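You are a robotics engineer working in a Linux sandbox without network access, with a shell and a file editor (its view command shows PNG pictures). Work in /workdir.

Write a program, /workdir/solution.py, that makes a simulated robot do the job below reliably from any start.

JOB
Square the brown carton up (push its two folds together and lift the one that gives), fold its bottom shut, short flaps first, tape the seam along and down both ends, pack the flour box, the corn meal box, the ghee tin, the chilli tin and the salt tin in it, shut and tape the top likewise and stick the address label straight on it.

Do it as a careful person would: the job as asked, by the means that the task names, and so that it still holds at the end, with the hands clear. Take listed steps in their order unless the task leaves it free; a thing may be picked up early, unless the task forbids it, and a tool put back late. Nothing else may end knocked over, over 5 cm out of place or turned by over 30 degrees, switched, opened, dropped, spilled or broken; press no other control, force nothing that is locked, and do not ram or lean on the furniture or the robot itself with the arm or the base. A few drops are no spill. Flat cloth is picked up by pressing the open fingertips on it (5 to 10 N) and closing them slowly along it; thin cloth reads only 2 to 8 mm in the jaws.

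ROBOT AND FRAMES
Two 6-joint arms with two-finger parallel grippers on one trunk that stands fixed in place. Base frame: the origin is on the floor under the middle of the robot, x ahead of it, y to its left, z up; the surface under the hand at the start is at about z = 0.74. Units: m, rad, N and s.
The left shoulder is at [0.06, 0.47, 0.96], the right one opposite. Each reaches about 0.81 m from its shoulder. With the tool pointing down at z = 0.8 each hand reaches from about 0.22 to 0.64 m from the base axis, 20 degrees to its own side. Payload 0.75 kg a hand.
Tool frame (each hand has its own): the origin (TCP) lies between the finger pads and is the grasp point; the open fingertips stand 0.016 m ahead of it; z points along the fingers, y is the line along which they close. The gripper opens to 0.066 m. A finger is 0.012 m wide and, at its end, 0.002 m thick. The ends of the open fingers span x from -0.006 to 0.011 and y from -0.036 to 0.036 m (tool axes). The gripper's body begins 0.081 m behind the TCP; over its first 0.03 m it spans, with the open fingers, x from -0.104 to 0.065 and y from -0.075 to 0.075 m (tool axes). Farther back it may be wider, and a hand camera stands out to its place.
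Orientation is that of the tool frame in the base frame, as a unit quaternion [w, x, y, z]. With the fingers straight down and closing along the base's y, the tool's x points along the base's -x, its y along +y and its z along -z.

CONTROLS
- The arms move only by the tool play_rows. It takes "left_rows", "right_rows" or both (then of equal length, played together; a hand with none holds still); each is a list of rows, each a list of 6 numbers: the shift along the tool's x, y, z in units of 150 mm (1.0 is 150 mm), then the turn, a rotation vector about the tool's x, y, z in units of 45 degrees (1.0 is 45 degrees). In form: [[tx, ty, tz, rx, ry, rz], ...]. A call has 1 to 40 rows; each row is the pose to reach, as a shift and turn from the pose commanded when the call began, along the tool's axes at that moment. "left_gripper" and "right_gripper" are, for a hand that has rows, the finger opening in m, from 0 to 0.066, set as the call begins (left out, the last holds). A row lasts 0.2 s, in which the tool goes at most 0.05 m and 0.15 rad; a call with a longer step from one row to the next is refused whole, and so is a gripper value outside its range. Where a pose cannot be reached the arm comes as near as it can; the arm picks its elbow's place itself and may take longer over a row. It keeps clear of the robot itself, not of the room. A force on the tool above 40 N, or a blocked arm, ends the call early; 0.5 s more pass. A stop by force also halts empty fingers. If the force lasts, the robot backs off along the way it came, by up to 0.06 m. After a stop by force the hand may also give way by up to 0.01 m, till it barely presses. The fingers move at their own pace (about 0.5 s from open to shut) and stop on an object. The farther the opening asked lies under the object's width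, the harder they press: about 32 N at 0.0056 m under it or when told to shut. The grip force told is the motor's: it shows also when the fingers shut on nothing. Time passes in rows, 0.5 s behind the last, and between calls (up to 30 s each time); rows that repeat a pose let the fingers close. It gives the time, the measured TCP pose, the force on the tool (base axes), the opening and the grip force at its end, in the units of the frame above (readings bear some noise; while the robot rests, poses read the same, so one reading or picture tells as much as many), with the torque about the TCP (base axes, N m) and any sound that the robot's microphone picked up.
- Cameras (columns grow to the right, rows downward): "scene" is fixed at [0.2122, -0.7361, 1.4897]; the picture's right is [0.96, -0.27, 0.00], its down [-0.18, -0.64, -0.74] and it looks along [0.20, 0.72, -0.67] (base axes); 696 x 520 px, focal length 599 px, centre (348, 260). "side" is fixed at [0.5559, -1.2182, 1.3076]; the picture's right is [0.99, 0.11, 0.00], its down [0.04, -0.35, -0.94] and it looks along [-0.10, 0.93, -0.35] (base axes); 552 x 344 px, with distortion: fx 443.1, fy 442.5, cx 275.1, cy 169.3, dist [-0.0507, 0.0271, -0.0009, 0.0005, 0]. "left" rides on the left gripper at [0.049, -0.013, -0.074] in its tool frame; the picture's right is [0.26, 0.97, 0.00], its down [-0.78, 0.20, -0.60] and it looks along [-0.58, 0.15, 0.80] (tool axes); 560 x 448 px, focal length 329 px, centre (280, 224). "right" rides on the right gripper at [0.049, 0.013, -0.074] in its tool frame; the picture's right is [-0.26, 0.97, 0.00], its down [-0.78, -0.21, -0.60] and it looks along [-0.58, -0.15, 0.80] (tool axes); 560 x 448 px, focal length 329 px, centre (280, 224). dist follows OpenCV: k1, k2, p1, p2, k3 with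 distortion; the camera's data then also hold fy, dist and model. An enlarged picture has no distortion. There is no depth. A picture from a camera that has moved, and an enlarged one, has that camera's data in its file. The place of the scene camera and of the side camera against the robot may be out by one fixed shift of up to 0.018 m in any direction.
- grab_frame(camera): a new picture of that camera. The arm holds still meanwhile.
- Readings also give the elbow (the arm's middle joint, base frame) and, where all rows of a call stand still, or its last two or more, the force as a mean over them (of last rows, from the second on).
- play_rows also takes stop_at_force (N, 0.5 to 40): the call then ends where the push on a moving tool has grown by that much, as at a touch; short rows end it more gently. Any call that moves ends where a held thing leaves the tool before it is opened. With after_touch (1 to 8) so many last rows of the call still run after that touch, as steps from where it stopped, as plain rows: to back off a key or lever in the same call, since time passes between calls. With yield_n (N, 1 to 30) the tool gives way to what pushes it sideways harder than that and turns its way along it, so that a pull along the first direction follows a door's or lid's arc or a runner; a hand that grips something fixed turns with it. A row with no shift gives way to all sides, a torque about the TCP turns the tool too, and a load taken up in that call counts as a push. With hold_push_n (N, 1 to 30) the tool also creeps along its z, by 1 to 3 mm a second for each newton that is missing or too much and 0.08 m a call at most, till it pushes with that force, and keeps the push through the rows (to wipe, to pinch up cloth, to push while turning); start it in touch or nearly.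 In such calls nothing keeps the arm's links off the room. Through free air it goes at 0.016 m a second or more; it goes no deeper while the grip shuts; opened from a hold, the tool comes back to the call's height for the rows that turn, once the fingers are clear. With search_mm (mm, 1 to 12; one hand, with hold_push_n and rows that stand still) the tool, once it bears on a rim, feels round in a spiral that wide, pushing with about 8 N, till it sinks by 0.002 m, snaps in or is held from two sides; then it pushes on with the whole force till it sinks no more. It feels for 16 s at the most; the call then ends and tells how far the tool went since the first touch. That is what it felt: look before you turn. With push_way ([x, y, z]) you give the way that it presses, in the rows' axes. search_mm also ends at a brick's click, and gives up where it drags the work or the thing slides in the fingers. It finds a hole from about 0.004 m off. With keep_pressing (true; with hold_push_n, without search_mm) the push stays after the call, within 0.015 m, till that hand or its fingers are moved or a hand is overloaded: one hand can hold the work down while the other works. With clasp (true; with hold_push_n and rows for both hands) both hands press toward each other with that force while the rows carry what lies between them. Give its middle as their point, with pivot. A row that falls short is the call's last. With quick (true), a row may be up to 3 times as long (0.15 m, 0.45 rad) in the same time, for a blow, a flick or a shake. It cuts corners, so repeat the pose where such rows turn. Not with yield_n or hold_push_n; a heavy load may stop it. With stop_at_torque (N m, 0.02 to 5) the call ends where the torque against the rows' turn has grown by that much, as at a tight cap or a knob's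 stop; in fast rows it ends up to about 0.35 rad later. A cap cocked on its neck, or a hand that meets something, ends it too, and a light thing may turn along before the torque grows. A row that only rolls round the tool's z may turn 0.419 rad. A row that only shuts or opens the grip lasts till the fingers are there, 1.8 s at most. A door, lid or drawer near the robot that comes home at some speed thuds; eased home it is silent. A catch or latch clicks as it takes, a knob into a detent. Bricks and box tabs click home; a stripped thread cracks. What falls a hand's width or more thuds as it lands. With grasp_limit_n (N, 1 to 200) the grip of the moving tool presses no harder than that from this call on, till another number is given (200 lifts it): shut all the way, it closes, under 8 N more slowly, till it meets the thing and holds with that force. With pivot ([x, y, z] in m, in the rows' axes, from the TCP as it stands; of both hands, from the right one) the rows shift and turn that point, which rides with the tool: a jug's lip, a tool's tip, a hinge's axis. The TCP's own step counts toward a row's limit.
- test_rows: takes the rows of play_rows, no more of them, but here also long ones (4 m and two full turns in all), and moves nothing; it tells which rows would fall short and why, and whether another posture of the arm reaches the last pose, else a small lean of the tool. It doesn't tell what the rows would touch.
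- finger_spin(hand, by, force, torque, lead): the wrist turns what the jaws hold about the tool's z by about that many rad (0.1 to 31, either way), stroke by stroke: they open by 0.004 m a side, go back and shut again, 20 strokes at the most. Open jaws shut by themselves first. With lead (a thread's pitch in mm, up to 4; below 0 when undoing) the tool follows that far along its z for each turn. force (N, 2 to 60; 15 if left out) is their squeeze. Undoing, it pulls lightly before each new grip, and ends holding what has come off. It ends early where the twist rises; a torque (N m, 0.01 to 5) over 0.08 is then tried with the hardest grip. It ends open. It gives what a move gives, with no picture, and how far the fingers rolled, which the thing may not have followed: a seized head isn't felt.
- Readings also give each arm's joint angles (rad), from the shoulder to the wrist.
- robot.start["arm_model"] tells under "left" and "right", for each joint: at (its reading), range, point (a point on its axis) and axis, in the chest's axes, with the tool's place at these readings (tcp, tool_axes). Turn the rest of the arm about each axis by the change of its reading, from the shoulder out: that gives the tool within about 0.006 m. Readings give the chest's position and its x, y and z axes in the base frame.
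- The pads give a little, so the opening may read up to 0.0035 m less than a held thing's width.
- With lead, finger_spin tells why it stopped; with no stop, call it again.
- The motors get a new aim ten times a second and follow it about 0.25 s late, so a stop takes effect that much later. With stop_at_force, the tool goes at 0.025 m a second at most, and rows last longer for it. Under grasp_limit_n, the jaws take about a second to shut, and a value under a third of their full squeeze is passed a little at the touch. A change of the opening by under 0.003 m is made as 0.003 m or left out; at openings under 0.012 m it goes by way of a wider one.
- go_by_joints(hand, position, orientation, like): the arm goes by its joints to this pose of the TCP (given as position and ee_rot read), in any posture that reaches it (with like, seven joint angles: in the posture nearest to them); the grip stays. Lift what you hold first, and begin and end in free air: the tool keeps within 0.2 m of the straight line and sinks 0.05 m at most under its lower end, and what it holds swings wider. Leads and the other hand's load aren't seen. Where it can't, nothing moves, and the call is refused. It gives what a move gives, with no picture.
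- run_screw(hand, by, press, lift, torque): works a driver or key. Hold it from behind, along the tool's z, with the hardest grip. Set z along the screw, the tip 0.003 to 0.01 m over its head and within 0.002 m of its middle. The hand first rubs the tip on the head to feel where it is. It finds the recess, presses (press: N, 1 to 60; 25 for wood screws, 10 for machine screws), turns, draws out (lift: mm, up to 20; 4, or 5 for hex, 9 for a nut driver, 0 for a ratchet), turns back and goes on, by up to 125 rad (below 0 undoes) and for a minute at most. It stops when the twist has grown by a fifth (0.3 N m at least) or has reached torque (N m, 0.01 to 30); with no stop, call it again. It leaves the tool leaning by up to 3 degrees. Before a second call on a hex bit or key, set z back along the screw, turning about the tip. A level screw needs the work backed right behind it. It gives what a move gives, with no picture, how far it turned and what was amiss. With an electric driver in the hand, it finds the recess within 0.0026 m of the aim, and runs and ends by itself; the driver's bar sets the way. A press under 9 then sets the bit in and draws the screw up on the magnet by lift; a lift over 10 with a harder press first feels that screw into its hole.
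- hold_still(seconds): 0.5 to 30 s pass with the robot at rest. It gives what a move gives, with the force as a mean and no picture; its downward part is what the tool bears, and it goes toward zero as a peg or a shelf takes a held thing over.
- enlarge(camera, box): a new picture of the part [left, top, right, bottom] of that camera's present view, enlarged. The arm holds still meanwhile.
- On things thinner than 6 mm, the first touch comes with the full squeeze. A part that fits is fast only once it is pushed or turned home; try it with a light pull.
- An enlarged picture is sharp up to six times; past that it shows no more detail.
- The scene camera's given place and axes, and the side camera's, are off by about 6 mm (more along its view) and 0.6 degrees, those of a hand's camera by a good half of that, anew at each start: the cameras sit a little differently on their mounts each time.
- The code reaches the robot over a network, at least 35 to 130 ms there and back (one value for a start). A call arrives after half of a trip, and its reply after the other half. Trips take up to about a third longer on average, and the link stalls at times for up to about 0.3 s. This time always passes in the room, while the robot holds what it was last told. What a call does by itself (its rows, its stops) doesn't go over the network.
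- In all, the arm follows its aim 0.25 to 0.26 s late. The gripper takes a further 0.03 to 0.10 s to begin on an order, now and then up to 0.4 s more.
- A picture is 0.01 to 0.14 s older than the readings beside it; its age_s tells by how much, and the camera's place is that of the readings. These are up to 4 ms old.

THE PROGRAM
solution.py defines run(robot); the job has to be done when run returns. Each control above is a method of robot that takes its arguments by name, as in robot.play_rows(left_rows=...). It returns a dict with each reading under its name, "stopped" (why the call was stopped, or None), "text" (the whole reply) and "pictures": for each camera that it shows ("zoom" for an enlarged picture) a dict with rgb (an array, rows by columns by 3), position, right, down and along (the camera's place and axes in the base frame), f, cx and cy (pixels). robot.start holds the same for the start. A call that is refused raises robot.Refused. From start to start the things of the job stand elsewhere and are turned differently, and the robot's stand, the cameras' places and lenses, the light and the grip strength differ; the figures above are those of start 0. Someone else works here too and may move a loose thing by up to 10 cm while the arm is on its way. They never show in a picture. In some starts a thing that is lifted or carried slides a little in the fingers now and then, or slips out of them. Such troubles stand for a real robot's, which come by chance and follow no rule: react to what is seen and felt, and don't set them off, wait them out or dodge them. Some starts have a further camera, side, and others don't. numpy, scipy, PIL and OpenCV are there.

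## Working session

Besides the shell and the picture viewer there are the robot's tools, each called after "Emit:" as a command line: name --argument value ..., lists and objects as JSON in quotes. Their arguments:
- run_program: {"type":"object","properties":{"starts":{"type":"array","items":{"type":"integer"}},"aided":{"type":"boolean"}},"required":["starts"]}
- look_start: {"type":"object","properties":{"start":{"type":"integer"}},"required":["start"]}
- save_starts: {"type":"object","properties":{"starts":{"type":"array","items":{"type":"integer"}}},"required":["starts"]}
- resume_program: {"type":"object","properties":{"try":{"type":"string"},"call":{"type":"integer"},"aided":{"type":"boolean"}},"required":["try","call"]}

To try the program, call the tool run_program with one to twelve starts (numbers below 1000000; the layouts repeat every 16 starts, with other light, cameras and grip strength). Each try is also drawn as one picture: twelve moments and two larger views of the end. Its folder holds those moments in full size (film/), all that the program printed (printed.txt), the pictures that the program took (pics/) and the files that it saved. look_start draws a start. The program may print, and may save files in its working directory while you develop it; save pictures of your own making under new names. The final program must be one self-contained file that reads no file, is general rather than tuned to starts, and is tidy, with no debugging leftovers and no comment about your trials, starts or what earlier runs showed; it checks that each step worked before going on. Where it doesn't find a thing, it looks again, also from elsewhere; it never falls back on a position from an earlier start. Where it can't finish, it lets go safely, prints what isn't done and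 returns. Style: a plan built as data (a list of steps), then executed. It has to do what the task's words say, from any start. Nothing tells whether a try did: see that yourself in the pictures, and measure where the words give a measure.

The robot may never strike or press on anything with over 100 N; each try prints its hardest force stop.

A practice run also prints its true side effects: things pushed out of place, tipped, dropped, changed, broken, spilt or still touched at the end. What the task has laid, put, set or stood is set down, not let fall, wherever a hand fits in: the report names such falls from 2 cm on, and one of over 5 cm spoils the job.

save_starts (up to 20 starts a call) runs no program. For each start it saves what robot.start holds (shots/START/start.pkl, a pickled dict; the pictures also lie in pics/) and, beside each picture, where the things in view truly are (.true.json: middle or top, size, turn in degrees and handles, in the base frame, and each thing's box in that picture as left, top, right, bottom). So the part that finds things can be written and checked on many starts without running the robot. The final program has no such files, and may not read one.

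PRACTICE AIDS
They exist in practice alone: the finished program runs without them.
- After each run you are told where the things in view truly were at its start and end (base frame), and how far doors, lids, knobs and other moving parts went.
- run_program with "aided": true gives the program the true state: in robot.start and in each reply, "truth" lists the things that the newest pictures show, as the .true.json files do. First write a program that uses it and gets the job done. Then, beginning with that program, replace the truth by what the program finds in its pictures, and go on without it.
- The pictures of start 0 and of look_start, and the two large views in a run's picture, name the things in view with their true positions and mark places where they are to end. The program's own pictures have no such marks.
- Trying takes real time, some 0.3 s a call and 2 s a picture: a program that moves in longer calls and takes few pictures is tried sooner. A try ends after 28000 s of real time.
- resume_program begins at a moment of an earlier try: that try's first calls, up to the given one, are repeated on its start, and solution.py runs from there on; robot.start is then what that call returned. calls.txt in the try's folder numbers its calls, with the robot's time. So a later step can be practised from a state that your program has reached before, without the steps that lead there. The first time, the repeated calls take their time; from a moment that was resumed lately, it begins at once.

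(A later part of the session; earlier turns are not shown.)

```bash
cd /workdir/dev; cat j1.py poses.py
```

```text
# ---------------------------------------------------------------- room to work

BOX_DISCS = [(x, 0, 0.036, 0.042) for x in (-0.027, 0, 0.027)]
DISCS = {
    "flour box": BOX_DISCS, "corn meal box": BOX_DISCS,
    "ghee tin": [(0, 0, 0.027, 0.042)], "chilli tin": [(0, 0, 0.023, 0.036)], "salt tin": [(0, 0, 0.023, 0.036)],
    "tape gun": [(0.035, 0.009, 0.056, 0.058), (0.1, -0.03, 0.025, 0.058), (0.14, -0.05, 0.018, 0.058)]
    + [(x, -0.017, 0.015, 0.046) for x in np.arange(-0.145, -0.02, 0.02)],
    "label": [(0.026, 0, 0.08, 0.078), (-0.03, 0, 0.048, 0.078)],
}
FINGERS = np.array([[x, s * y, z] for s in (-1, 1) for x, y, z in ((0, 0.036, TIP), (0.011, 0.038, 0), (-0.011, 0.038, 0),
                                                                   (0.018, 0.044, -0.025), (-0.018, 0.044, -0.025), (0, 0.055, -0.05))])


def discs(job, names):
    """These things as upright discs: x, y, radius and top."""
    return np.array([[*at(job.spots[name], [x, y, 0])[:2], r, TABLE + top] for name in names for x, y, r, top in DISCS[name]] + [[9, 9, 0, 0]])


def clearance(points, obstacles):
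    beside = np.linalg.norm(points[..., None, :2] - obstacles[:, :2], axis=-1) - obstacles[:, 2]
    return np.maximum(beside, points[..., None, 2] - obstacles[:, 3]).min((-1, -2))


def rim_points(long, wide, z=0.0):
    """Points round a rectangle."""
    ts = np.linspace(-0.5, 0.5, 9)
    return np.array([[long * a, wide * b, z] for t in ts for s in (-0.5, 0.5) for a, b in ((t, s), (s, t))])


def hand_points(poses):
    return np.concatenate([at(T, np.vstack([FINGERS, HAND[2:]])) for T in poses])


Work = collections.namedtuple("Work", "left right outline support")


def margins(job, work, frames):
    """By how much, at each of these frames, the work stays in reach, on the table and clear of gun, label and robot."""
    frames = np.array(frames)
    world = lambda p: np.einsum("nij,pj->npi", frames[:, :3, :3], np.array(p)) + frames[:, None, :3, 3]
    outline = world(work.outline)
    points = np.concatenate([outline, world(hand_points(work.left + work.right))], 1)
    reach = [REACH - np.linalg.norm(world([at(T, [0, 0, -0.2]) for T in poses]) - arm.shoulder, axis=2).max(1)
             for arm, poses in zip(job.arms, (work.left, work.right)) if poses]
    return np.array(reach + [frames[:, 0, 3] - job.near - work.support, job.far + 0.01 - outline[..., 0].max(1),
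                             np.maximum(points[..., 0] - PLATFORM, points[..., 2] - 0.84).min(1) - 0.005,
                             clearance(points, discs(job, ("tape gun", "label"))) - 0.008])


def suits(job, work, F):
    return margins(job, work, [F]).min() > 0


def site(job, work, yaws, liked):
    """The frame that leaves the work the widest margin and, of those with enough, lies nearest to the one liked."""
    frames = [level([x, y, TABLE], rad(a)) for x in np.arange(job.near + work.support - 0.02, job.far - 0.1, 0.01)
              for y in np.arange(-0.08, 0.22, 0.01) for a in yaws]
    least = np.concatenate([margins(job, work, frames[i:i + 200]).min(0) for i in range(0, len(frames), 200)])
    far = [np.linalg.norm(F[:2, 3] - liked[:2, 3]) + 0.15 * abs(wrap(yaw_of(F) - yaw_of(liked))) for F in frames]
    best = frames[np.argmax(np.minimum(least, 0.012) - 0.05 * np.array(far))]
    log("   site", mm(best[:2, 3]), round(deg(yaw_of(best))), mm(margins(job, work, [best])[:, 0]))  #D
    return best


# ---------------------------------------------------------------- the goods

def facing(job, name, lean):
    """The frame of one of the goods, turned as far as it looks the same, that leaves the hand most room."""
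    F, L = job.spots[name], job.L
    home = math.atan2(*(L.shoulder - F[:3, 3])[1::-1])
    turns = np.radians(range(-90, 91, 15)) if "tin" in name else wrap(yaw_of(F) - home + np.array([0, math.pi]))
    others = discs(job, [other for other in job.spots if other != name])
    if job.upright:
        others = np.vstack([others, [[*p[:2], 0.01, TABLE + 0.15] for p in at(job.box, rim_points(0.33, 0.27))]])

    def merit(turn):
        T = level(F[:3, 3], home + turn) @ grip_of(name, lean)
        return min(clearance(hand_points([T]), others), REACH - L.span(T), 0.015) - 0.005 * abs(turn)

    return level(F[:3, 3], home + max(turns, key=merit))


def within_reach(job, T):
    """T, leant by up to 8 degrees about the fingertips if that brings the wrist within reach."""
    out = np.cross(UP, T[:3, 3] - job.L.shoulder)
    for lean in (0, 3, 6, 8):
        leant = swung(T, at(T, [0, 0, TIP]), out, -rad(lean))
        if job.L.span(leant) < REACH - 0.005:
            break
    return leant


def above(arm, T, height):
    """T raised by height, and drawn in toward the shoulder as far as the arm needs."""
    T, inward = shifted(T, height * UP), unit((arm.shoulder - T[:3, 3]) * [1, 1, 0])
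    while arm.span(T) > REACH:
        T = shifted(T, 0.005 * inward)
    return T


def draw_near(job, name):
    """Slide a thing that is out of the grip's reach toward the shoulder, with the shut fingers on its top."""
    L, F = job.L, job.spots[name]
    out = unit((F[:3, 3] - L.shoulder) * [1, 1, 0])
    T = tip(F[:3, 3] + THINGS[name].size[2] * UP, axes(slant(38, out), x=-out))
    way = np.linalg.norm((F[:3, 3] - L.shoulder)[:2]) - 0.56
    job.ready(L, [shifted(T, 0.08 * UP - 0.06 * out), T, shifted(T, -way * out)])
    job.move({L: shifted(T, 0.02 * UP)}, grips={L: 0})
    job.settle(L)
    job.move({L: T}, pushes={L: -5 * UP}, step=0.008)
    job.move({L: shifted(T, -way * out)}, pushes={L: -5 * UP - 3 * out}, step=0.01)
    job.move({L: shifted(L.aim, 0.08 * UP)}, grips={L: 0.066})
    job.spots[name] = shifted(F, -way * out)


def pick(job, name, lean):
    """Take one of the goods in the left hand. Returns its frame as it was taken and the tool's pose in that, or None."""
    L, H = job.L, grip_of(name, lean)
    seek(job, name)
    F = facing(job, name, lean)
    if L.span(within_reach(job, F @ H)) > REACH + 0.004:
        return draw_near(job, name)
    T = within_reach(job, F @ H)
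    job.ready(L, [above(L, T, 0.15), T])
    job.move({L: above(L, T, 0.05)}, grips={L: 0.066})
    F = track(name, job.view(L), F)
    if F is None:
        job.move({L: above(L, T, 0.15)})
        return None
    job.spots[name], T = F, within_reach(job, F @ H)
    job.settle(L)
    job.move({L: [above(L, T, 0.035), T]}, step=0.012)
    brief("at " + name, "L", False)  #D
    if abs(L.lag[2]) < 0.008:
        job.move({}, grips={L: 0}, rest=5, grasp_limit_n=15)
        brief("shut", "L", False)  #D
        if holds(job, name):
            return F, shifted(inv(F) @ T, -(L.lag @ F[:3, :3]) * [1, 0, 1])
    job.move({}, grips={L: 0.066}, rest=2)
    job.move({L: above(L, T, 0.15)})
    return None


def holds(job, name):
    return abs(job.L.gap - THINGS[name].size[1] + 0.001) < 0.005


def set_down(job, name, goal, H, height):
    """Lower what the left hand holds at H from this height to the frame goal(), and let go there. Returns whether it could."""
    L = job.L
    for _ in range(3):
        for _ in range(2):
            G = goal()
            T, rise = within_reach(job, G @ H), TABLE + height - G[2, 3]
            job.ready(L, [above(L, T, rise), T])
            if not holds(job, name):
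                return False
        job.settle(L)
        job.move({L: shifted(T, 0.006 * UP)}, step=0.012)
        job.move({L: T}, pushes={L: -2.5 * UP}, step=0.008, rest=1)
        brief("down " + name, "L")  #D
        if not holds(job, name):
            return False
        if L.tips[2] < at(T, [0, 0, TIP])[2] + 0.02:
            L.hold(None)
            job.move({L: L.T}, grips={L: min(L.gap + 0.01, 0.066)}, rest=2)
            job.move({L: above(L, T, 0.05)}, step=0.015)
            job.move({L: above(L, T, max(rise, 0.12))})
            job.spots[name] = G
            return True
        job.move({L: above(L, T, rise)}, step=0.02)
    return False


def transfer(job, name, goal, lean, height):
    """Bring one of the goods to the frame goal(its present frame), over everything up to this height."""
    L = job.L
    for _ in range(6):
        F, H = pick(job, name, lean) or (None, None)
        if F is None:
            continue
        L.hold(1.2)
        job.move({L: above(L, F @ H, 0.03)}, step=0.012)
        if holds(job, name):
            job.move({L: above(L, F @ H, height)}, step=0.02)
        if holds(job, name) and set_down(job, name, lambda: goal(F), H, height):
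            return
        if holds(job, name):
            set_down(job, name, lambda: F, H, height)
        L.hold(None)
        job.move({L: above(L, L.aim, max(TABLE + 0.2 - L.tips[2], 0.0))}, grips={L: 0.066})
    raise Trouble(f"the {name} could not be picked up and carried")


def set_aside(job, name, taken, box):
    """Move one of the goods to the nearest spot that is clear of the points taken, of the box and of the others."""
    def goal(F):
        others = discs(job, [other for other in GOODS if other != name])
        size = THINGS[name].size[0] / 2
        spots = np.array([[x, y, TABLE] for x in np.arange(max(job.near + 0.02 + size, 0.27), 0.58, 0.01)
                          for y in np.arange(0.3, job.left - 0.02 - size, 0.01)])
        gaps = np.minimum.reduce([clearance(spots[:, None], others) - size - 0.035,
                                  np.linalg.norm(spots[:, None, :2] - taken[:, :2], axis=2).min(1) - size - 0.025,
                                  np.linalg.norm(spots[:, None, :2] - box[:, :2], axis=2).min(1) - 0.11])
        best = np.argmax(np.minimum(gaps, 0.015) - 0.03 * np.linalg.norm(spots - F[:3, 3], axis=1))
        log("   aside", name, mm(spots[best]), mm(gaps[best]))  #D
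        return level(spots[best], yaw_of(F))

    transfer(job, name, goal, 0, 0.065)


# ---------------------------------------------------------------- where the hands go on the carton
#
# The flat carton's frame has x toward the fold that gives. The box's frame stands on the table, with x along the
# seam toward its near end and y toward the right arm. Flap angles are in degrees from upright, inward.

HIGH, LOW = 0.1788, 0.105
ROLLER = np.array([0.141, -0.050, 0.0])
LABEL_ASIDE = 0.031
HOOK = 0.016


def folds_shift(angle):
    """How far the flat carton is pushed along by the time its short walls have risen to this angle."""
    return 0.1425 * (1 - math.cos(rad(min(angle, 90)))) * np.interp(angle, [25, 60], [0, 1])


def behind_fold(angle, out=0.0, up=0.0):
    """The left hand behind the fold that stays down, with the short walls at this angle."""
    z, lean = np.interp(angle, [25, 35, 88], [0.003, 0.005, 0.011]), np.interp(angle, [35, 88], [14, 48])
    return tip([folds_shift(angle) - 0.185 - out, 0, z + up], axes(slant(lean, X), x=-X))


def on_fold(angle, out=0.0, up=0.0, lean=13):
    """The right hand with one fingertip at the hinge of the fold that gives and the other on top of it."""
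    lean = np.interp(angle, [10, 45, 100, 137], [lean, 30, 30, 15])
    across = slant(90 + lean, -X)
    hinge = np.array([0.03 + folds_shift(angle) + SHORT * math.cos(rad(angle)) + out, 0, BOARD + SHORT * math.sin(rad(angle)) + up])
    return tip(hinge + HOOK / 2 * across, axes(slant(lean, -X), y=across))


def at_tube(side, away):
    """A hand against a short wall of the open tube, where it is well above the table before and after standing it up."""
    up = unit(UP - Y)
    return tip([side * (0.1086 + away), -0.04, 0.145], axes(-side * X - 0.25 * up, x=-up))


def by_flap(out, top, angle, radius, off):
    """The point at radius from a flap's hinge and off its outer face; out is the way that its wall faces."""
    t, short = rad(angle), abs(out[0]) > 0.5
    hinge = (top - 0.006) * UP + LONG / 2 * out if short else (top - 0.0025) * UP + SHORT / 2 * out
    return hinge + radius * (math.cos(t) * UP - math.sin(t) * out) + off * (math.sin(t) * UP + math.cos(t) * out)


def outward(kind, side):
    return side * X if kind == "short" else -side * Y


def bottom_flap(kind, side, angle, off=0.005):
    """A hand on the outside of a bottom flap."""
    out = outward(kind, side)
    if kind == "short":
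        R = axes(slant(np.interp(angle, [0, 60, 90, 130], [35, 30, 15, 8]), -out), y=X)
        return tip(by_flap(out, HIGH, angle, np.interp(angle, [0, 90, 130], [0.06, 0.047, 0.04]), off), R)
    return tip(by_flap(out, HIGH, angle, np.interp(angle, [30, 90], [0.064, 0.05]), off), axes(slant(50, -out), x=out))


def top_hand(kind, side, angle):
    """How a hand is turned, and how far it keeps aside, at a top flap."""
    out = outward(kind, side)
    if kind == "long":
        return axes(slant(np.interp(angle, [-12, 20, 70], [0, 20, 28]), -out), x=out), 0.032 * side * X
    if side > 0:
        return axes(slant(np.interp(angle, [-12, 10, 120], [5, 25, 15]), -X), x=-Y), -0.01 * Y
    return axes(unit(slant(22, -Y) + 0.1 * X), x=Y), -0.01 * Y


def top_flap(kind, side, angle, off=0.005):
    """A hand on the outside of a top flap."""
    out, (R, aside) = outward(kind, side), top_hand(kind, side, angle)
    if angle > 0:
        return tip(by_flap(out, LOW, angle, np.interp(angle, [30, 90], [0.062, 0.05 if kind == "long" else 0.045]), off) + aside, R)
    return tip(by_flap(out, LOW, angle, FLAP, 0) - 0.019 * UP + (off + 0.003) * out + aside, R)


def inside_flap(kind, side, angle, off=0.004):
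    """A hand on the inside of a top flap."""
    out, (R, aside) = outward(kind, side), top_hand(kind, side, 20)
    if kind == "long":
        R, aside = axes(slant(28, -out), x=out), 0 * X
        off += max(0, 0.017 * math.tan(rad(28 + angle)))
    return tip(by_flap(out, LOW, angle, np.interp(-angle, [90, 125], [0.06, 0.055]), -off) + aside, R)


def over_seam(top, z, s=0.035):
    """The left hand astride the seam, on both long flaps."""
    return tip([s, 0, top + z], axes(slant(20, -X), x=X))


def beside_seam(top, z):
    """The left hand on its own side of the lid, out of the gun's way."""
    return tip([0, -0.05, top + z], axes(slant(48, Y), x=-Y))


def presser(yaw, s, z):
    """The left hand with its fingertips on the far short flap and its body over the near one; yaw is the box's."""
    toward = heading(rad(146) - yaw + math.pi)
    return tip([s, -0.055, LOW - 0.006 + z], axes(slant(46, toward), x=np.cross(toward, UP)))


def at_full_box(side, away):
    """A hand against a long wall of the upright box."""
    return tip([0, -side * (0.0816 + away), 0.065], axes(slant(30, side * Y), x=-side * Y))


def at_wall(side, away):
    """A hand that lies level against a long wall while the bottom is up."""
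    T = tip([0, -side * (0.0786 + away), 0], axes(slant(87, side * Y), x=-UP))
    return shifted(swung(T, np.zeros(3), Y, rad(45)), [0.035, 0, 0.145])


def on_gun(lean, x):
    """The right hand on the handle, in the frame of the gun: x toward the roller, z through the roll's hub."""
    return tip([x, -0.0167, -0.026], axes(slant(lean, X), y=-Y))


def gun_at(top, s, z, pitch, yaw=0, aside=0):
    """The gun with its roller at s along the seam and z over the lid, its handle pitched toward the near end."""
    R = rotm(UP, rad(yaw)) @ rotm(Y, rad(pitch)) @ np.column_stack([-UP, -X, Y])
    return pose(np.array([s, aside, top + z]) - R @ ROLLER, R)


def laying(angle, z=0.0):
    """The right hand with the label's near end, while its far end is on the lid and it slopes at this angle."""
    return tip([-0.057 + 0.104 * math.cos(rad(angle)), LABEL_ASIDE, LOW + 0.104 * math.sin(rad(angle)) + z], axes(slant(48, -X), y=-UP))


def on_lid(s, z, aside=0.0):
    """A hand that presses on the label."""
    return tip([s, LABEL_ASIDE + aside, LOW + z], axes(slant(12, -Y), x=Y))


def both_hands(poses):
    return poses(1), poses(-1)


def lying(shear):
    """The box's frame, in that of the open tube, such that its short walls are where the hands take the tube's."""
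    R = np.column_stack([-X, -UP, -Y])
    return pose([0.04 * math.tan(shear), 0, 0.0786 * math.cos(shear)] - R @ [0, 0, 0.1275], R)


def on_end(angle, height):
    """The box's frame, in the one that it had bottom up, when tipped over its far end with its middle at this height."""
    return pose(height * UP, rotm(Y, -rad(angle))) @ pose(-0.1 * UP)


def grip_of(name, lean):
    """The tool's pose on one of the goods, whose x axis points to the wrist's side."""
    return tip([0, 0, THINGS[name].size[2] - 0.019], axes(slant(lean, -X), x=X))


ON_LONG_FLAP = tip([0, -0.0768, HIGH + 0.045], axes(slant(35, -X), y=-Y))
ON_SHORT_FLAP = tip([0.105, 0, 0.03], axes(-slant(35, Y), y=-X))
ON_LABEL = tip([-0.047, 0, 0], axes(slant(52, X), y=-UP))
OVERTURNED = pose(HIGH * UP, rotm(Y, math.pi))
ON_HANDLE, SAGGED = on_gun(30, -0.04), on_gun(46, -0.038)
GUN_PLACES = [(-0.14, -0.04, -4), (-0.122, -0.01, -4), (-0.118, 0.022, 15), (0.122, -0.03, 58, 13, -0.013)]
SLOTS = [(level([-0.058, 0.031, 0.0072], rad(-40)), 15), (level([-0.058, -0.035, 0.0072], rad(40)), 15), (level([-0.008, 0, 0.0072], 0), 15),
         (level([0.053, 0, 0.0072], rad(90)), 0), (level([0.053, 0, 0.0492], rad(90)), 0)]

SQUARING = Work([behind_fold(2, 0.01), behind_fold(90), shifted(lying(0) @ at_tube(1, 0.035), 0.07 * X)],
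                [on_fold(2, 0.007), on_fold(94), on_fold(137), shifted(lying(0) @ at_tube(-1, 0.035), 0.07 * X)], rim_points(0.36, 0.26), 0.085)
SHUTTING = Work(*both_hands(lambda side: [bottom_flap("short", side, a) for a in (0, 90, 150)] + [at_tube(side, 0.04)] + [ON_LONG_FLAP] * (side > 0)),
                rim_points(0.22, 0.17), 0.09)
TAPING = {top: Work([over_seam(top, 0.06), beside_seam(top, 0)], [gun_at(top, *place) @ SAGGED for place in GUN_PLACES],
                    np.vstack([rim_points(0.217, 0.157), [-0.2, 0, top]]), 0.055) for top in (HIGH, LOW)}
TAPING[HIGH].left.extend([bottom_flap("long", 1, 90), at_wall(1, 0.035), on_end(90, 0.1086) @ at_wall(1, 0.02)])
TAPING[HIGH].right.extend([bottom_flap("long", -1, 90), at_wall(-1, 0.035), on_end(90, 0.1086) @ at_wall(-1, 0.04)])
PACKING = Work(*both_hands(lambda side: [place(kind, side, a) for kind in ("long", "short")
                                         for place, a in ((inside_flap, 0), (inside_flap, -102), (top_flap, -55), (top_flap, 90))]
                           + [shifted(F @ grip_of("ghee tin", lean), 0.13 * UP) for F, lean in SLOTS if side > 0]
                           + [OVERTURNED @ ON_SHORT_FLAP] * (side < 0)),
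               np.vstack([rim_points(0.217, 0.157), rim_points(0.37, 0.15, 0.085), rim_points(0.21, 0.31, 0.085)]), 0.075)
LABELLING = Work([], [laying(50, 0.05), laying(0), on_lid(-0.05, 0.03), on_lid(0.05, 0.03)], rim_points(0.217, 0.157), 0.05)
```

```bash
cd /workdir/dev; cat j2.py j3.py
```

```text
# ---------------------------------------------------------------- squaring the carton up

def make_room(job):
    """Choose where each part of the job is done, and set aside the goods that stand in the way."""
    F, sites = job.box, job.sites
    sites["squaring"] = F if ready_to_square(job) else site(job, SQUARING, range(-105, -74, 10), F)
    sites["bottom"] = site(job, TAPING[HIGH], range(155, 171, 5), level([job.near + 0.14, 0.02, TABLE], rad(155)))
    sites["shutting"] = site(job, SHUTTING, [90], sites["bottom"])
    sites["packing"] = site(job, PACKING, range(135, 171, 5), sites["bottom"])
    sites["top"] = site(job, TAPING[LOW], range(135, 171, 5), sites["packing"])
    sites["label"] = site(job, LABELLING, range(135, 171, 5), sites["top"])
    names = in_the_way(job)
    for name in names:
        taken, box = room_needed(job)
        set_aside(job, name, taken[taken[:, 2] < TABLE + 0.06], box)
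    if names:
        measure_flat(job)


def room_needed(job):
    """Points that the carton and the left hand will take up in squaring it, and the rim of the open box in packing it."""
    sites = job.sites
    return (np.vstack([at(C, SQUARING.outline) for C in sliding_way(job, job.box, sites["squaring"])]
                      + [at(sites["squaring"], hand_points(SQUARING.left)), at(sites["shutting"], rim_points(0.26, 0.3))]),
            at(sites["packing"], rim_points(0.33, 0.27)))


def in_the_way(job, margin=0.015):
    """The goods that stand too near the room needed, from left to right."""
    taken, box = room_needed(job)
    return [name for name in sorted(GOODS, key=lambda name: -job.spots[name][1, 3])
            if clearance(taken, discs(job, [name])) < margin or np.linalg.norm(box - job.spots[name][:3, 3], axis=1).min() < 0.075 + margin]


def ready_to_square(job):
    return suits(job, SQUARING, job.box) and abs(wrap(yaw_of(job.box) + math.pi / 2)) < rad(20)


def sliding_way(job, F, goal):
    """Frames from F to goal on which the flat carton stays off the table's far part."""
    way = [blend(F, goal, s) for s in np.linspace(0, 1, 9)]
    return [shifted(C, min(0, job.far + 0.003 - at(C, FLAT)[..., 0].max()) * X) for C in way]


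def slide_flat(job):
    """Slide and turn the flat carton, with both hands pressing on it, to where it can be squared up."""
    for _ in range(6):
        F, goal = job.box, job.sites["squaring"]
        if ready_to_square(job):
            return
        turn = np.clip(wrap(yaw_of(goal) - yaw_of(F)), -1.2, 1.2)
        way = sliding_way(job, F, level(goal[:3, 3], yaw_of(F) + turn))
        across = F[:3, :3].T @ heading(math.pi / 2 - turn / 2)

        def hand(arm, C, z=0.0):
            p = at(C, np.clip(0.13 * arm.side * across - 0.03 * F[0, :3], [-0.14, -0.09, 0], [0.14, 0.09, 0])) + (0.008 + z) * UP
            out = (p - arm.shoulder) * [1, 1, 0]
            return tip(p, axes(slant(np.interp(np.linalg.norm(out), [0.55, 0.7], [12, 36]), unit(out)), x=-out))

        for arm in job.arms:
            job.ready(arm, [hand(arm, F, 0.13)] + [hand(arm, C) for C in way])
        job.move({arm: hand(arm, F, 0.025) for arm in job.arms}, grips={job.L: 0, job.R: 0})
        job.settle(*job.arms)
        job.move({arm: hand(arm, F) for arm in job.arms}, pushes={arm: -6 * UP for arm in job.arms}, step=0.01)
        drag = {arm: 2.5 * unit(hand(arm, way[-1])[:3, 3] - hand(arm, way[-2])[:3, 3] + 1e-6) - 6 * UP for arm in job.arms}
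        job.move({arm: [hand(arm, C) for C in way[1:]] for arm in job.arms}, pushes=drag, step=0.012, rest=1)
        brief("slid")  #D
        job.move({arm: hand(arm, way[-1], 0.015) for arm in job.arms}, step=0.008)
        job.move({arm: hand(arm, way[-1], 0.15) for arm in job.arms}, grips={job.L: 0.066, job.R: 0.066})
        job.box = way[-1]
        measure_flat(job)
    if margins(job, SQUARING, [job.box]).min() < -0.012:
        raise Trouble("the flat carton could not be slid to a clear place")


def lift_fold(job, lean):
    """Push the folds together, lift the one that gives and lead it up till the walls stand. Returns whether they do."""
    L, R, F = job.L, job.R, job.box
    ex = F[:3, 0]
    left, right = lambda *how: F @ behind_fold(*how), lambda angle, out=0, up=0: F @ on_fold(angle, out, up, lean)
    span = lambda: np.linalg.norm(R.tips - L.tips)

    def lead(angles, force, down, step=0.01):
        low = angles[0] < 20
        stopped = job.move({L: [left(a) for a in angles], R: [right(a) for a in angles]}, step=step, rest=int(low),
                           pushes={L: force * ex - 1.5 * low * UP, R: -force * ex - down * UP})
        brief(f"to{angles[-1]} span={mm(span())} slack={mm((R.lag - L.lag) @ ex)}")  #D
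        return not stopped and (R.lag - L.lag) @ ex < 0.022

    job.ready(L, [left(2, 0.01, 0.12), left(2), left(90)])
    job.ready(R, [right(2, 0.007, 0.12), right(2), right(94), right(137)])
    job.move({L: left(2, 0.01, 0.015), R: right(2, 0.007, 0.015)}, grips={L: 0.04, R: HOOK})
    job.settle(L, R)
    job.move({L: left(2, 0.008), R: right(2, 0.007)}, pushes={L: -1.5 * UP, R: -2 * UP}, step=0.008, rest=1)
    held, flat = lead([2], 8, 1.5, 0.008), span()
    if held and lead([10], 17, 0, 0.006) and lead([25, 35], 7, 2):
        if span() > flat - 0.008:
            lead([2], 4, 0)
        elif lead([45], 5, 3) and lead([58, 70, 80, 92], 4, 5):
            return True
    job.move({arm: shifted(arm.aim, -0.025 * arm.side * ex) for arm in job.arms}, step=0.008)
    job.move({arm: shifted(arm.aim, 0.18 * UP) for arm in job.arms})
    return False


def break_in(job):
    """Lead the lifted fold on past square and hold it there, so that the walls stay standing."""
    L, R, F = job.L, job.R, job.box
    ex = F[:3, 0]
    job.move({R: F @ on_fold(94)}, pushes={R: -4 * ex - 8 * UP}, rest=1)
    brief("press")  #D
    job.move({L: [shifted(L.aim, -0.03 * ex + 0.04 * UP), shifted(L.aim, -0.14 * ex + 0.2 * UP)]})
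    job.move({R: [F @ on_fold(a) for a in np.linspace(94, 137, 6)]}, pushes={R: -6 * UP}, step=0.008)
    brief("over")  #D
    job.wait(8)
    job.move({R: [F @ on_fold(a) for a in np.linspace(137, 94, 6)]}, pushes={R: -3 * UP}, step=0.008)
    brief("back")  #D
    job.move({R: [shifted(R.aim, 0.03 * ex + 0.012 * UP), shifted(R.aim, 0.05 * ex + 0.08 * UP)]}, step=0.012)
    brief("free")  #D


def tube(values):
    return placed(carton([0] * 4, [0] * 4, values[3], LYING))(values)


def square_up(job):
    slide_flat(job)
    F = job.box
    lifted = lift_fold(job, (13, 18, 10, 22, 15)[job.attempt])
    if lifted:
        break_in(job)
    job.move({}, grips={job.L: 0.066, job.R: 0.066})
    guess = values_of(shifted(F, 0.08 * F[:3, 0])) + [0.2] if lifted else values_of(F) + [rad(88)]
    job.shear = measure(job, tube, guess, [0.03, 0.03, 0.15, 0.4], 0.15 * lifted, [3])[3]
    state("tube")  #D


# ---------------------------------------------------------------- turning and moving the box

def tumbling(E, goal, middle):
    """Frames on which the box turns about its middle from E to goal, just off the table."""
    corners = slab([0, 0, middle], [0.217, 0.157, 2 * middle])
    way = [blend(E @ pose(middle * UP), goal @ pose(middle * UP), s) @ pose(-middle * UP) for s in np.linspace(0, 1, 7)]
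    return [shifted(C, (TABLE + 0.018 - at(C, corners)[:, 2].min()) * UP) for C in way] + [goal]


def carry_by_flap(job, arm, H, way):
    """Pinch a flap, with the tool at H in the box's frame, and lead the box through the frames of way."""
    poses = [C @ H for C in way]
    job.ready(arm, [shifted(backed(poses[0], 0.075), 0.06 * UP), backed(poses[0], 0.07)] + poses)
    job.move({arm: backed(poses[0], 0.065)}, grips={arm: 0.055})
    job.settle(arm)
    job.move({arm: poses[0]}, step=0.015)
    job.move({}, grips={arm: 0}, rest=3, grasp_limit_n=200)
    brief("pinch", arm.name[0].upper())  #D
    held = 0.0006 < arm.gap < 0.007 and not job.move({arm: poses[1:-1]}, step=0.015, turn=0.08)
    brief("over", arm.name[0].upper())  #D
    if held:
        job.move({arm: poses[-1]}, step=0.008, rest=1)
        brief("down", arm.name[0].upper())  #D
    job.move({}, grips={arm: 0.035}, rest=2)
    job.move({arm: [backed(arm.aim, 0.07), shifted(backed(arm.aim, 0.08), 0.04 * UP)]}, step=0.02)
    job.move({}, grips={arm: 0.066})
    return held


def clasp(job, hand, way, gap):
    """Take the box between both hands, at hand(side, away) in its frame, and lead it through the frames of way."""
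    arms = job.arms
    hands = lambda C, away=0: {arm: C @ hand(arm.side, away) for arm in arms}
    squeeze = lambda C: {arm: 6 * (hands(C)[arm] - hands(C, 1)[arm])[:3, 3] for arm in arms}
    for arm in arms:
        beside = hands(way[0], 0.035)[arm]
        job.ready(arm, [shifted(beside, 0.12 * UP), beside] + [hands(C)[arm] for C in way])
    job.move(hands(way[0], 0.03), grips={arm: gap for arm in arms})
    job.settle(*arms)
    job.move(hands(way[0]), pushes=squeeze(way[0]), step=0.01)
    brief("clasp")  #D
    held = sum(arm.lag @ arm.push / 6 for arm in arms) > -0.014
    if held:
        job.move({arm: [hands(C)[arm] for C in way[1:-1]] for arm in arms}, pushes=squeeze(way[-1]), step=0.015, turn=0.08)
        brief("over")  #D
        job.move(hands(way[-1]), pushes=squeeze(way[-1]), step=0.008, turn=0.08)
        brief("down")  #D
    C = way[-1 if held else 0]
    job.move(hands(C, 0.015), step=0.006)
    job.move({arm: [T, shifted(T, (TABLE + 0.27 - T[2, 3]) * UP)] for arm, T in hands(C, 0.045).items()})
    job.move({}, grips={arm: 0.066 for arm in arms})
    return held


def stand_up(job):
    """Stand the tube on its top flaps, so that its bottom is up."""
    E, goal = job.box @ lying(job.shear), job.sites["shutting"]
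    if clasp(job, at_tube, [E] + tumbling(E, goal, 0.1275), 0.042):
        measure_box(job, goal, 0, 0)
    else:
        job.shear = measure(job, tube, values_of(job.box) + [job.shear], [0.03, 0.03, 0.15, 0.4], 0.15, [3])[3]


def shift_open_box(job, name, work):
    """Carry the box, bottom up, by a long flap to the site of this name unless it is near enough."""
    goal = job.sites[name]
    for _ in range(3):
        B = job.box
        if abs(wrap(yaw_of(B) - yaw_of(goal))) < rad(9) and (suits(job, work, B) or apart(B, goal)[0] < 0.008):
            return
        way = [B] + [shifted(blend(B, goal, s), 0.012 * UP) for s in np.linspace(0, 1, 5)] + [goal]
        measure_box(job, goal if carry_by_flap(job, job.L, ON_LONG_FLAP, way) else B, 0, job.flaps[2:].mean())
    if margins(job, work, [job.box]).min() < -0.015:
        raise Trouble("the box could not be brought to a good place")


# ---------------------------------------------------------------- flaps

def follow(job, arms, stages, place, normal, force=None):
    """Lead hands through stages (angle, more force), each pushing along its normal with what it takes to keep up."""
    force = force or {arm: 0.0 for arm in arms}
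    for angle, more in stages:
        n = {arm: normal(arm, angle) for arm in arms}
        if job.move({arm: place(arm, angle) for arm in arms}, pushes={arm: (force[arm] + more) * n[arm] for arm in arms}, step=0.012):
            raise Trouble("a hand was stopped at a flap")
        for arm in arms:
            force[arm] = np.clip(force[arm] + more + 0.8 * (arm.lag @ n[arm]) / arm.give(n[arm]), 0, 14)
        state(f"{angle} " + " ".join(f"{force[arm]:.1f} {mm(arm.lag)}" for arm in arms)) if VERBOSE or (angle, more) == stages[-1] else 0  #D
    return force


def inward(B, kind):
    """The way to push a flap shut, by hand and angle."""
    return lambda arm, a: B[:3, :3] @ -(math.cos(rad(max(a, 0))) * outward(kind, arm.side) + math.sin(rad(max(a, 0))) * UP)


FOLDING = [(0, 1), (8, 4), (16, 1), (25, 0), (35, 0), (48, 0), (62, 0), (76, 0), (90, 0)]


def fold_bottom(job, kind, beyond, hold):
    """Fold a pair of the bottom's flaps in and on through the angles beyond, and hold them there for some seconds."""
    B, arms = job.box, job.arms
    place = lambda arm, angle, off=0.005: B @ bottom_flap(kind, arm.side, angle, off)
    for arm in arms:
        job.ready(arm, [shifted(place(arm, 0, 0.035), 0.05 * UP)] + [place(arm, a) for a in [0, 45, 90] + beyond])
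    job.move({arm: place(arm, 0, 0.03) for arm in arms}, grips={arm: 0.05 * (kind == "long") for arm in arms})
    job.settle(*arms)
    follow(job, arms, FOLDING + [(a, 0) for a in beyond], place, inward(B, kind))
    job.wait(hold)
    back = [(120, 0.005), (90, 0.005), (80, 0.03)] if kind == "short" else [(60, 0.005), (30, 0.02), (10, 0.035)]
    job.move({arm: [place(arm, *way) for way in back] for arm in arms}, step=0.02)
    job.move({arm: shifted(arm.aim, (TABLE + 0.29 - arm.tips[2]) * UP) for arm in arms})
    job.move({}, grips={arm: 0.066 for arm in arms})
    state("off")  #D


def fold_bottom_short(job):
    shift_open_box(job, "shutting", SHUTTING)
    fold_bottom(job, "short", [105, 120, 135, 150], 10)
    measure_box(job, job.box, 0, 88)


def fold_bottom_long(job):
    if abs(job.flaps[0]) < 15:
        shift_open_box(job, "bottom", TAPING[HIGH])
    fold_bottom(job, "long", [90], 6)
    measure_box(job, job.box, 48, 88)


# ---------------------------------------------------------------- tape

def take_gun(job, then):
    """Take the tape gun by its handle, in a posture that suits the poses then, and lift it."""
    R = job.R
    for _ in range(6):
        F = seek(job, "tape gun")
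        T = shifted(F, 0.029 * UP) @ ON_HANDLE
        job.ready(R, [shifted(T, 0.2 * UP), backed(T, 0.06), T, shifted(T, 0.28 * UP)] + then)
        job.move({R: backed(T, 0.06)}, grips={R: 0.055})
        F = track("tape gun", job.view(R), F)
        if F is not None:
            job.spots["tape gun"], G = F, shifted(F, 0.029 * UP)
            job.gun_home, T = G if job.gun_home is None else job.gun_home, G @ ON_HANDLE
            job.settle(R)
            job.move({R: [backed(T, 0.04), T]}, step=0.012)
            job.move({}, grips={R: 0}, rest=4, grasp_limit_n=200)
            brief("shut", "R", False); check_gun(job, ON_HANDLE)  #D
            if holds_gun(job):
                grip_gun(job, SAGGED)
                if not job.move({R: shifted(T, 0.28 * UP)}, step=0.025) and holds_gun(job):
                    R.trim = np.zeros(3)
                    check_gun(job, SAGGED)  #D
                    return
                R.hold(None)
        job.move({}, grips={R: 0.066}, rest=2)
        job.move({R: shifted(T, 0.28 * UP)})
    raise Trouble("the tape gun could not be picked up")


def holds_gun(job):
    return 0.017 < job.R.gap < 0.027


def grip_gun(job, H):
    """Note that the right hand is at H in the gun's frame."""
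    job.grip = H
    job.R.hold(4.0, at(inv(H), [0.025, 0, -0.004]), at(inv(H), ROLLER))


def put_gun_back(job):
    R, T = job.R, job.gun_home @ job.grip
    R.trim = np.zeros(3)
    job.move({R: [shifted(T, 0.25 * UP - 0.03 * Y), shifted(T, 0.04 * UP)]})
    job.settle(R)
    job.move({R: shifted(T, 0.002 * UP)}, step=0.008)
    R.hold(None)
    job.move({R: T}, rest=1)
    job.move({}, grips={R: 0.045}, rest=2)
    job.move({R: [backed(T, 0.06), shifted(backed(T, 0.08), 0.15 * UP)]})
    job.move({}, grips={R: 0.066})
    job.spots["tape gun"], job.gun_home = shifted(job.gun_home, -0.029 * UP), None
    check_spot(job, "tape gun")  #D


# Each stroke: the gun's places (see gun_at), then its push along the seam and upward (N).
UP_THE_FAR_END = [
    ([(-0.1216, -0.055, -4)], 2, 0), ([(-0.1216, -0.055, -4)] * 3, 7, 0), ([(-0.1216, -0.04, -4)], 7, 1), ([(-0.1216, -0.01, -4)], 7, 1),
    ([(-0.122, -0.002, 2)], 5, 2), ([(-0.125, 0.01, 8), (-0.118, 0.022, 15)], 1, 3), ([(-0.105, 0.022, 16), (-0.095, 0.016, 16)], 1, -3),
    ([(-0.045, 0.016, 12)], 0, -7)]
DOWN_THE_NEAR_END = [
    ([(0, 0.016, 16), (0.06, 0.016, 24), (0.10, 0.016, 32)], 0, -7), ([(0.115, 0.014, 42, 8, -0.008), (0.128, 0.01, 52, 8, -0.008)], 0, -3.5),
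    ([(0.128, -0.004, 58, 13, -0.01)], -2, -1), ([(0.122, 0, 58, 13, -0.013)], -7, -1), ([(0.122, -0.045, 58, 13, -0.013)], -7, -1),
    ([(0.14, -0.04, 58, 13)], 0, 0)]


def roll_on(job, top, strokes):
    B, R = job.box, job.R
    for places, along, up in strokes:
        if job.move({R: [B @ gun_at(top, *place) @ job.grip for place in places]}, pushes={R: along * B[:3, 0] + up * UP}, step=0.008):
            raise Trouble("the tape gun was stopped on its way")
        check_roller(job, top, places[-1])  #D


def tape(job, top):
    """Hold the long flaps down with the left hand and run the gun up the far end, along the seam and down the near end."""
    L, R, B = job.L, job.R, job.box
    job.park(L)
    take_gun(job, [B @ gun_at(top, *place) @ SAGGED for place in [(-0.16, 0.06, 12)] + GUN_PLACES])
    job.ready(L, [B @ over_seam(top, 0.1), B @ over_seam(top, 0)])
    job.move({L: B @ over_seam(top, 0.07)}, grips={L: 0.066})
    job.settle(L)
    job.move({L: B @ over_seam(top, 0.013)}, pushes={L: -8 * UP}, step=0.01)
    job.move({}, grips={L: 0.035}, pushes={L: -8 * UP}, rest=1)
    job.move({L: B @ over_seam(top, 0.004)}, pushes={L: -18 * UP}, step=0.01, rest=1)
    brief("pressed", "L"); check_box(job)  #D
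    job.move({R: B @ gun_at(top, -0.16, 0.06, 12) @ job.grip})
    check_gun(job, SAGGED)  #D
    job.move({R: [B @ gun_at(top, s, z, -4) @ job.grip for s, z in ((-0.15, -0.02), (-0.14, -0.055))]}, step=0.02)
    job.settle(R)
    job.listen()
    roll_on(job, top, UP_THE_FAR_END[:4])
    job.anchored = "rip" in job.listen().split("snap")[-1]
    roll_on(job, top, UP_THE_FAR_END[4:])
    job.move({L: B @ over_seam(top, 0.01)}, rest=1)
    job.move({L: [B @ over_seam(top, 0.03, 0.06), B @ over_seam(top, 0.07, 0.12), B @ shifted(over_seam(top, 0.08, 0.12), -0.16 * Y)]})
    job.ready(L, [B @ shifted(beside_seam(top, 0.06), -0.04 * Y), B @ beside_seam(top, 0)])
    job.move({L: B @ beside_seam(top, 0.03)}, grips={L: 0.05})
    job.move({L: B @ beside_seam(top, 0.004)}, pushes={L: -14 * UP}, step=0.01)
    brief("beside", "L"); check_box(job)  #D
    roll_on(job, top, DOWN_THE_NEAR_END)
    job.move({R: [shifted(R.aim, 0.13 * B[:3, 1] + 0.02 * UP), shifted(R.aim, 0.2 * B[:3, 1] + 0.15 * UP)]}, step=0.02)
    brief("away", "R"); check_gun(job, SAGGED)  #D
    job.move({L: B @ beside_seam(top, 0.01)})
    job.move({L: [B @ beside_seam(top, 0.05), B @ shifted(beside_seam(top, 0.1), -0.1 * Y)]}, grips={L: 0.066})
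    put_gun_back(job)


def strip_shows(job, points, normal):
    """The share of these points of the box at which the last pictures show tape, redder than the board to either side."""
    seen = np.zeros(len(points), bool)
    for view in job.views:
        if (at(inv(job.box), view.camera[:3, 3]) - points[0]) @ normal > 0.05:
            left, middle, right = (view.sample(view.warm, view.pixels(at(job.box, points + aside * Y))) for aside in (-0.052, 0, 0.052))
            seen |= middle > np.maximum(left, right) + 0.1
    return seen.mean()


def taped(job):
    """Whether the tape was heard to take at the far end, and is seen on the seam and down the near end."""
    top = LOW if job.upright else HIGH
    seam = [strip_shows(job, np.linspace([-0.095, y, top], [0.095, y, top], 20), UP) for y in (-0.008, 0.008)]
    end = strip_shows(job, np.linspace([0.1086, 0, top - 0.01], [0.1086, 0, top - 0.03], 8), X)
    log("   taped?", job.anchored, seam, end, job.flaps.round())  #D
    return job.anchored and min(seam) > 0.8 and end > 0.6 and job.flaps[:2].min() > 75


def tape_bottom(job):
    tape(job, HIGH)
    measure_box(job, job.box, 90, 90)


def tape_top(job):
    shift_full_box(job, "top", TAPING[LOW])
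    tape(job, LOW)
    measure_box(job, job.box, 90, 90)
```

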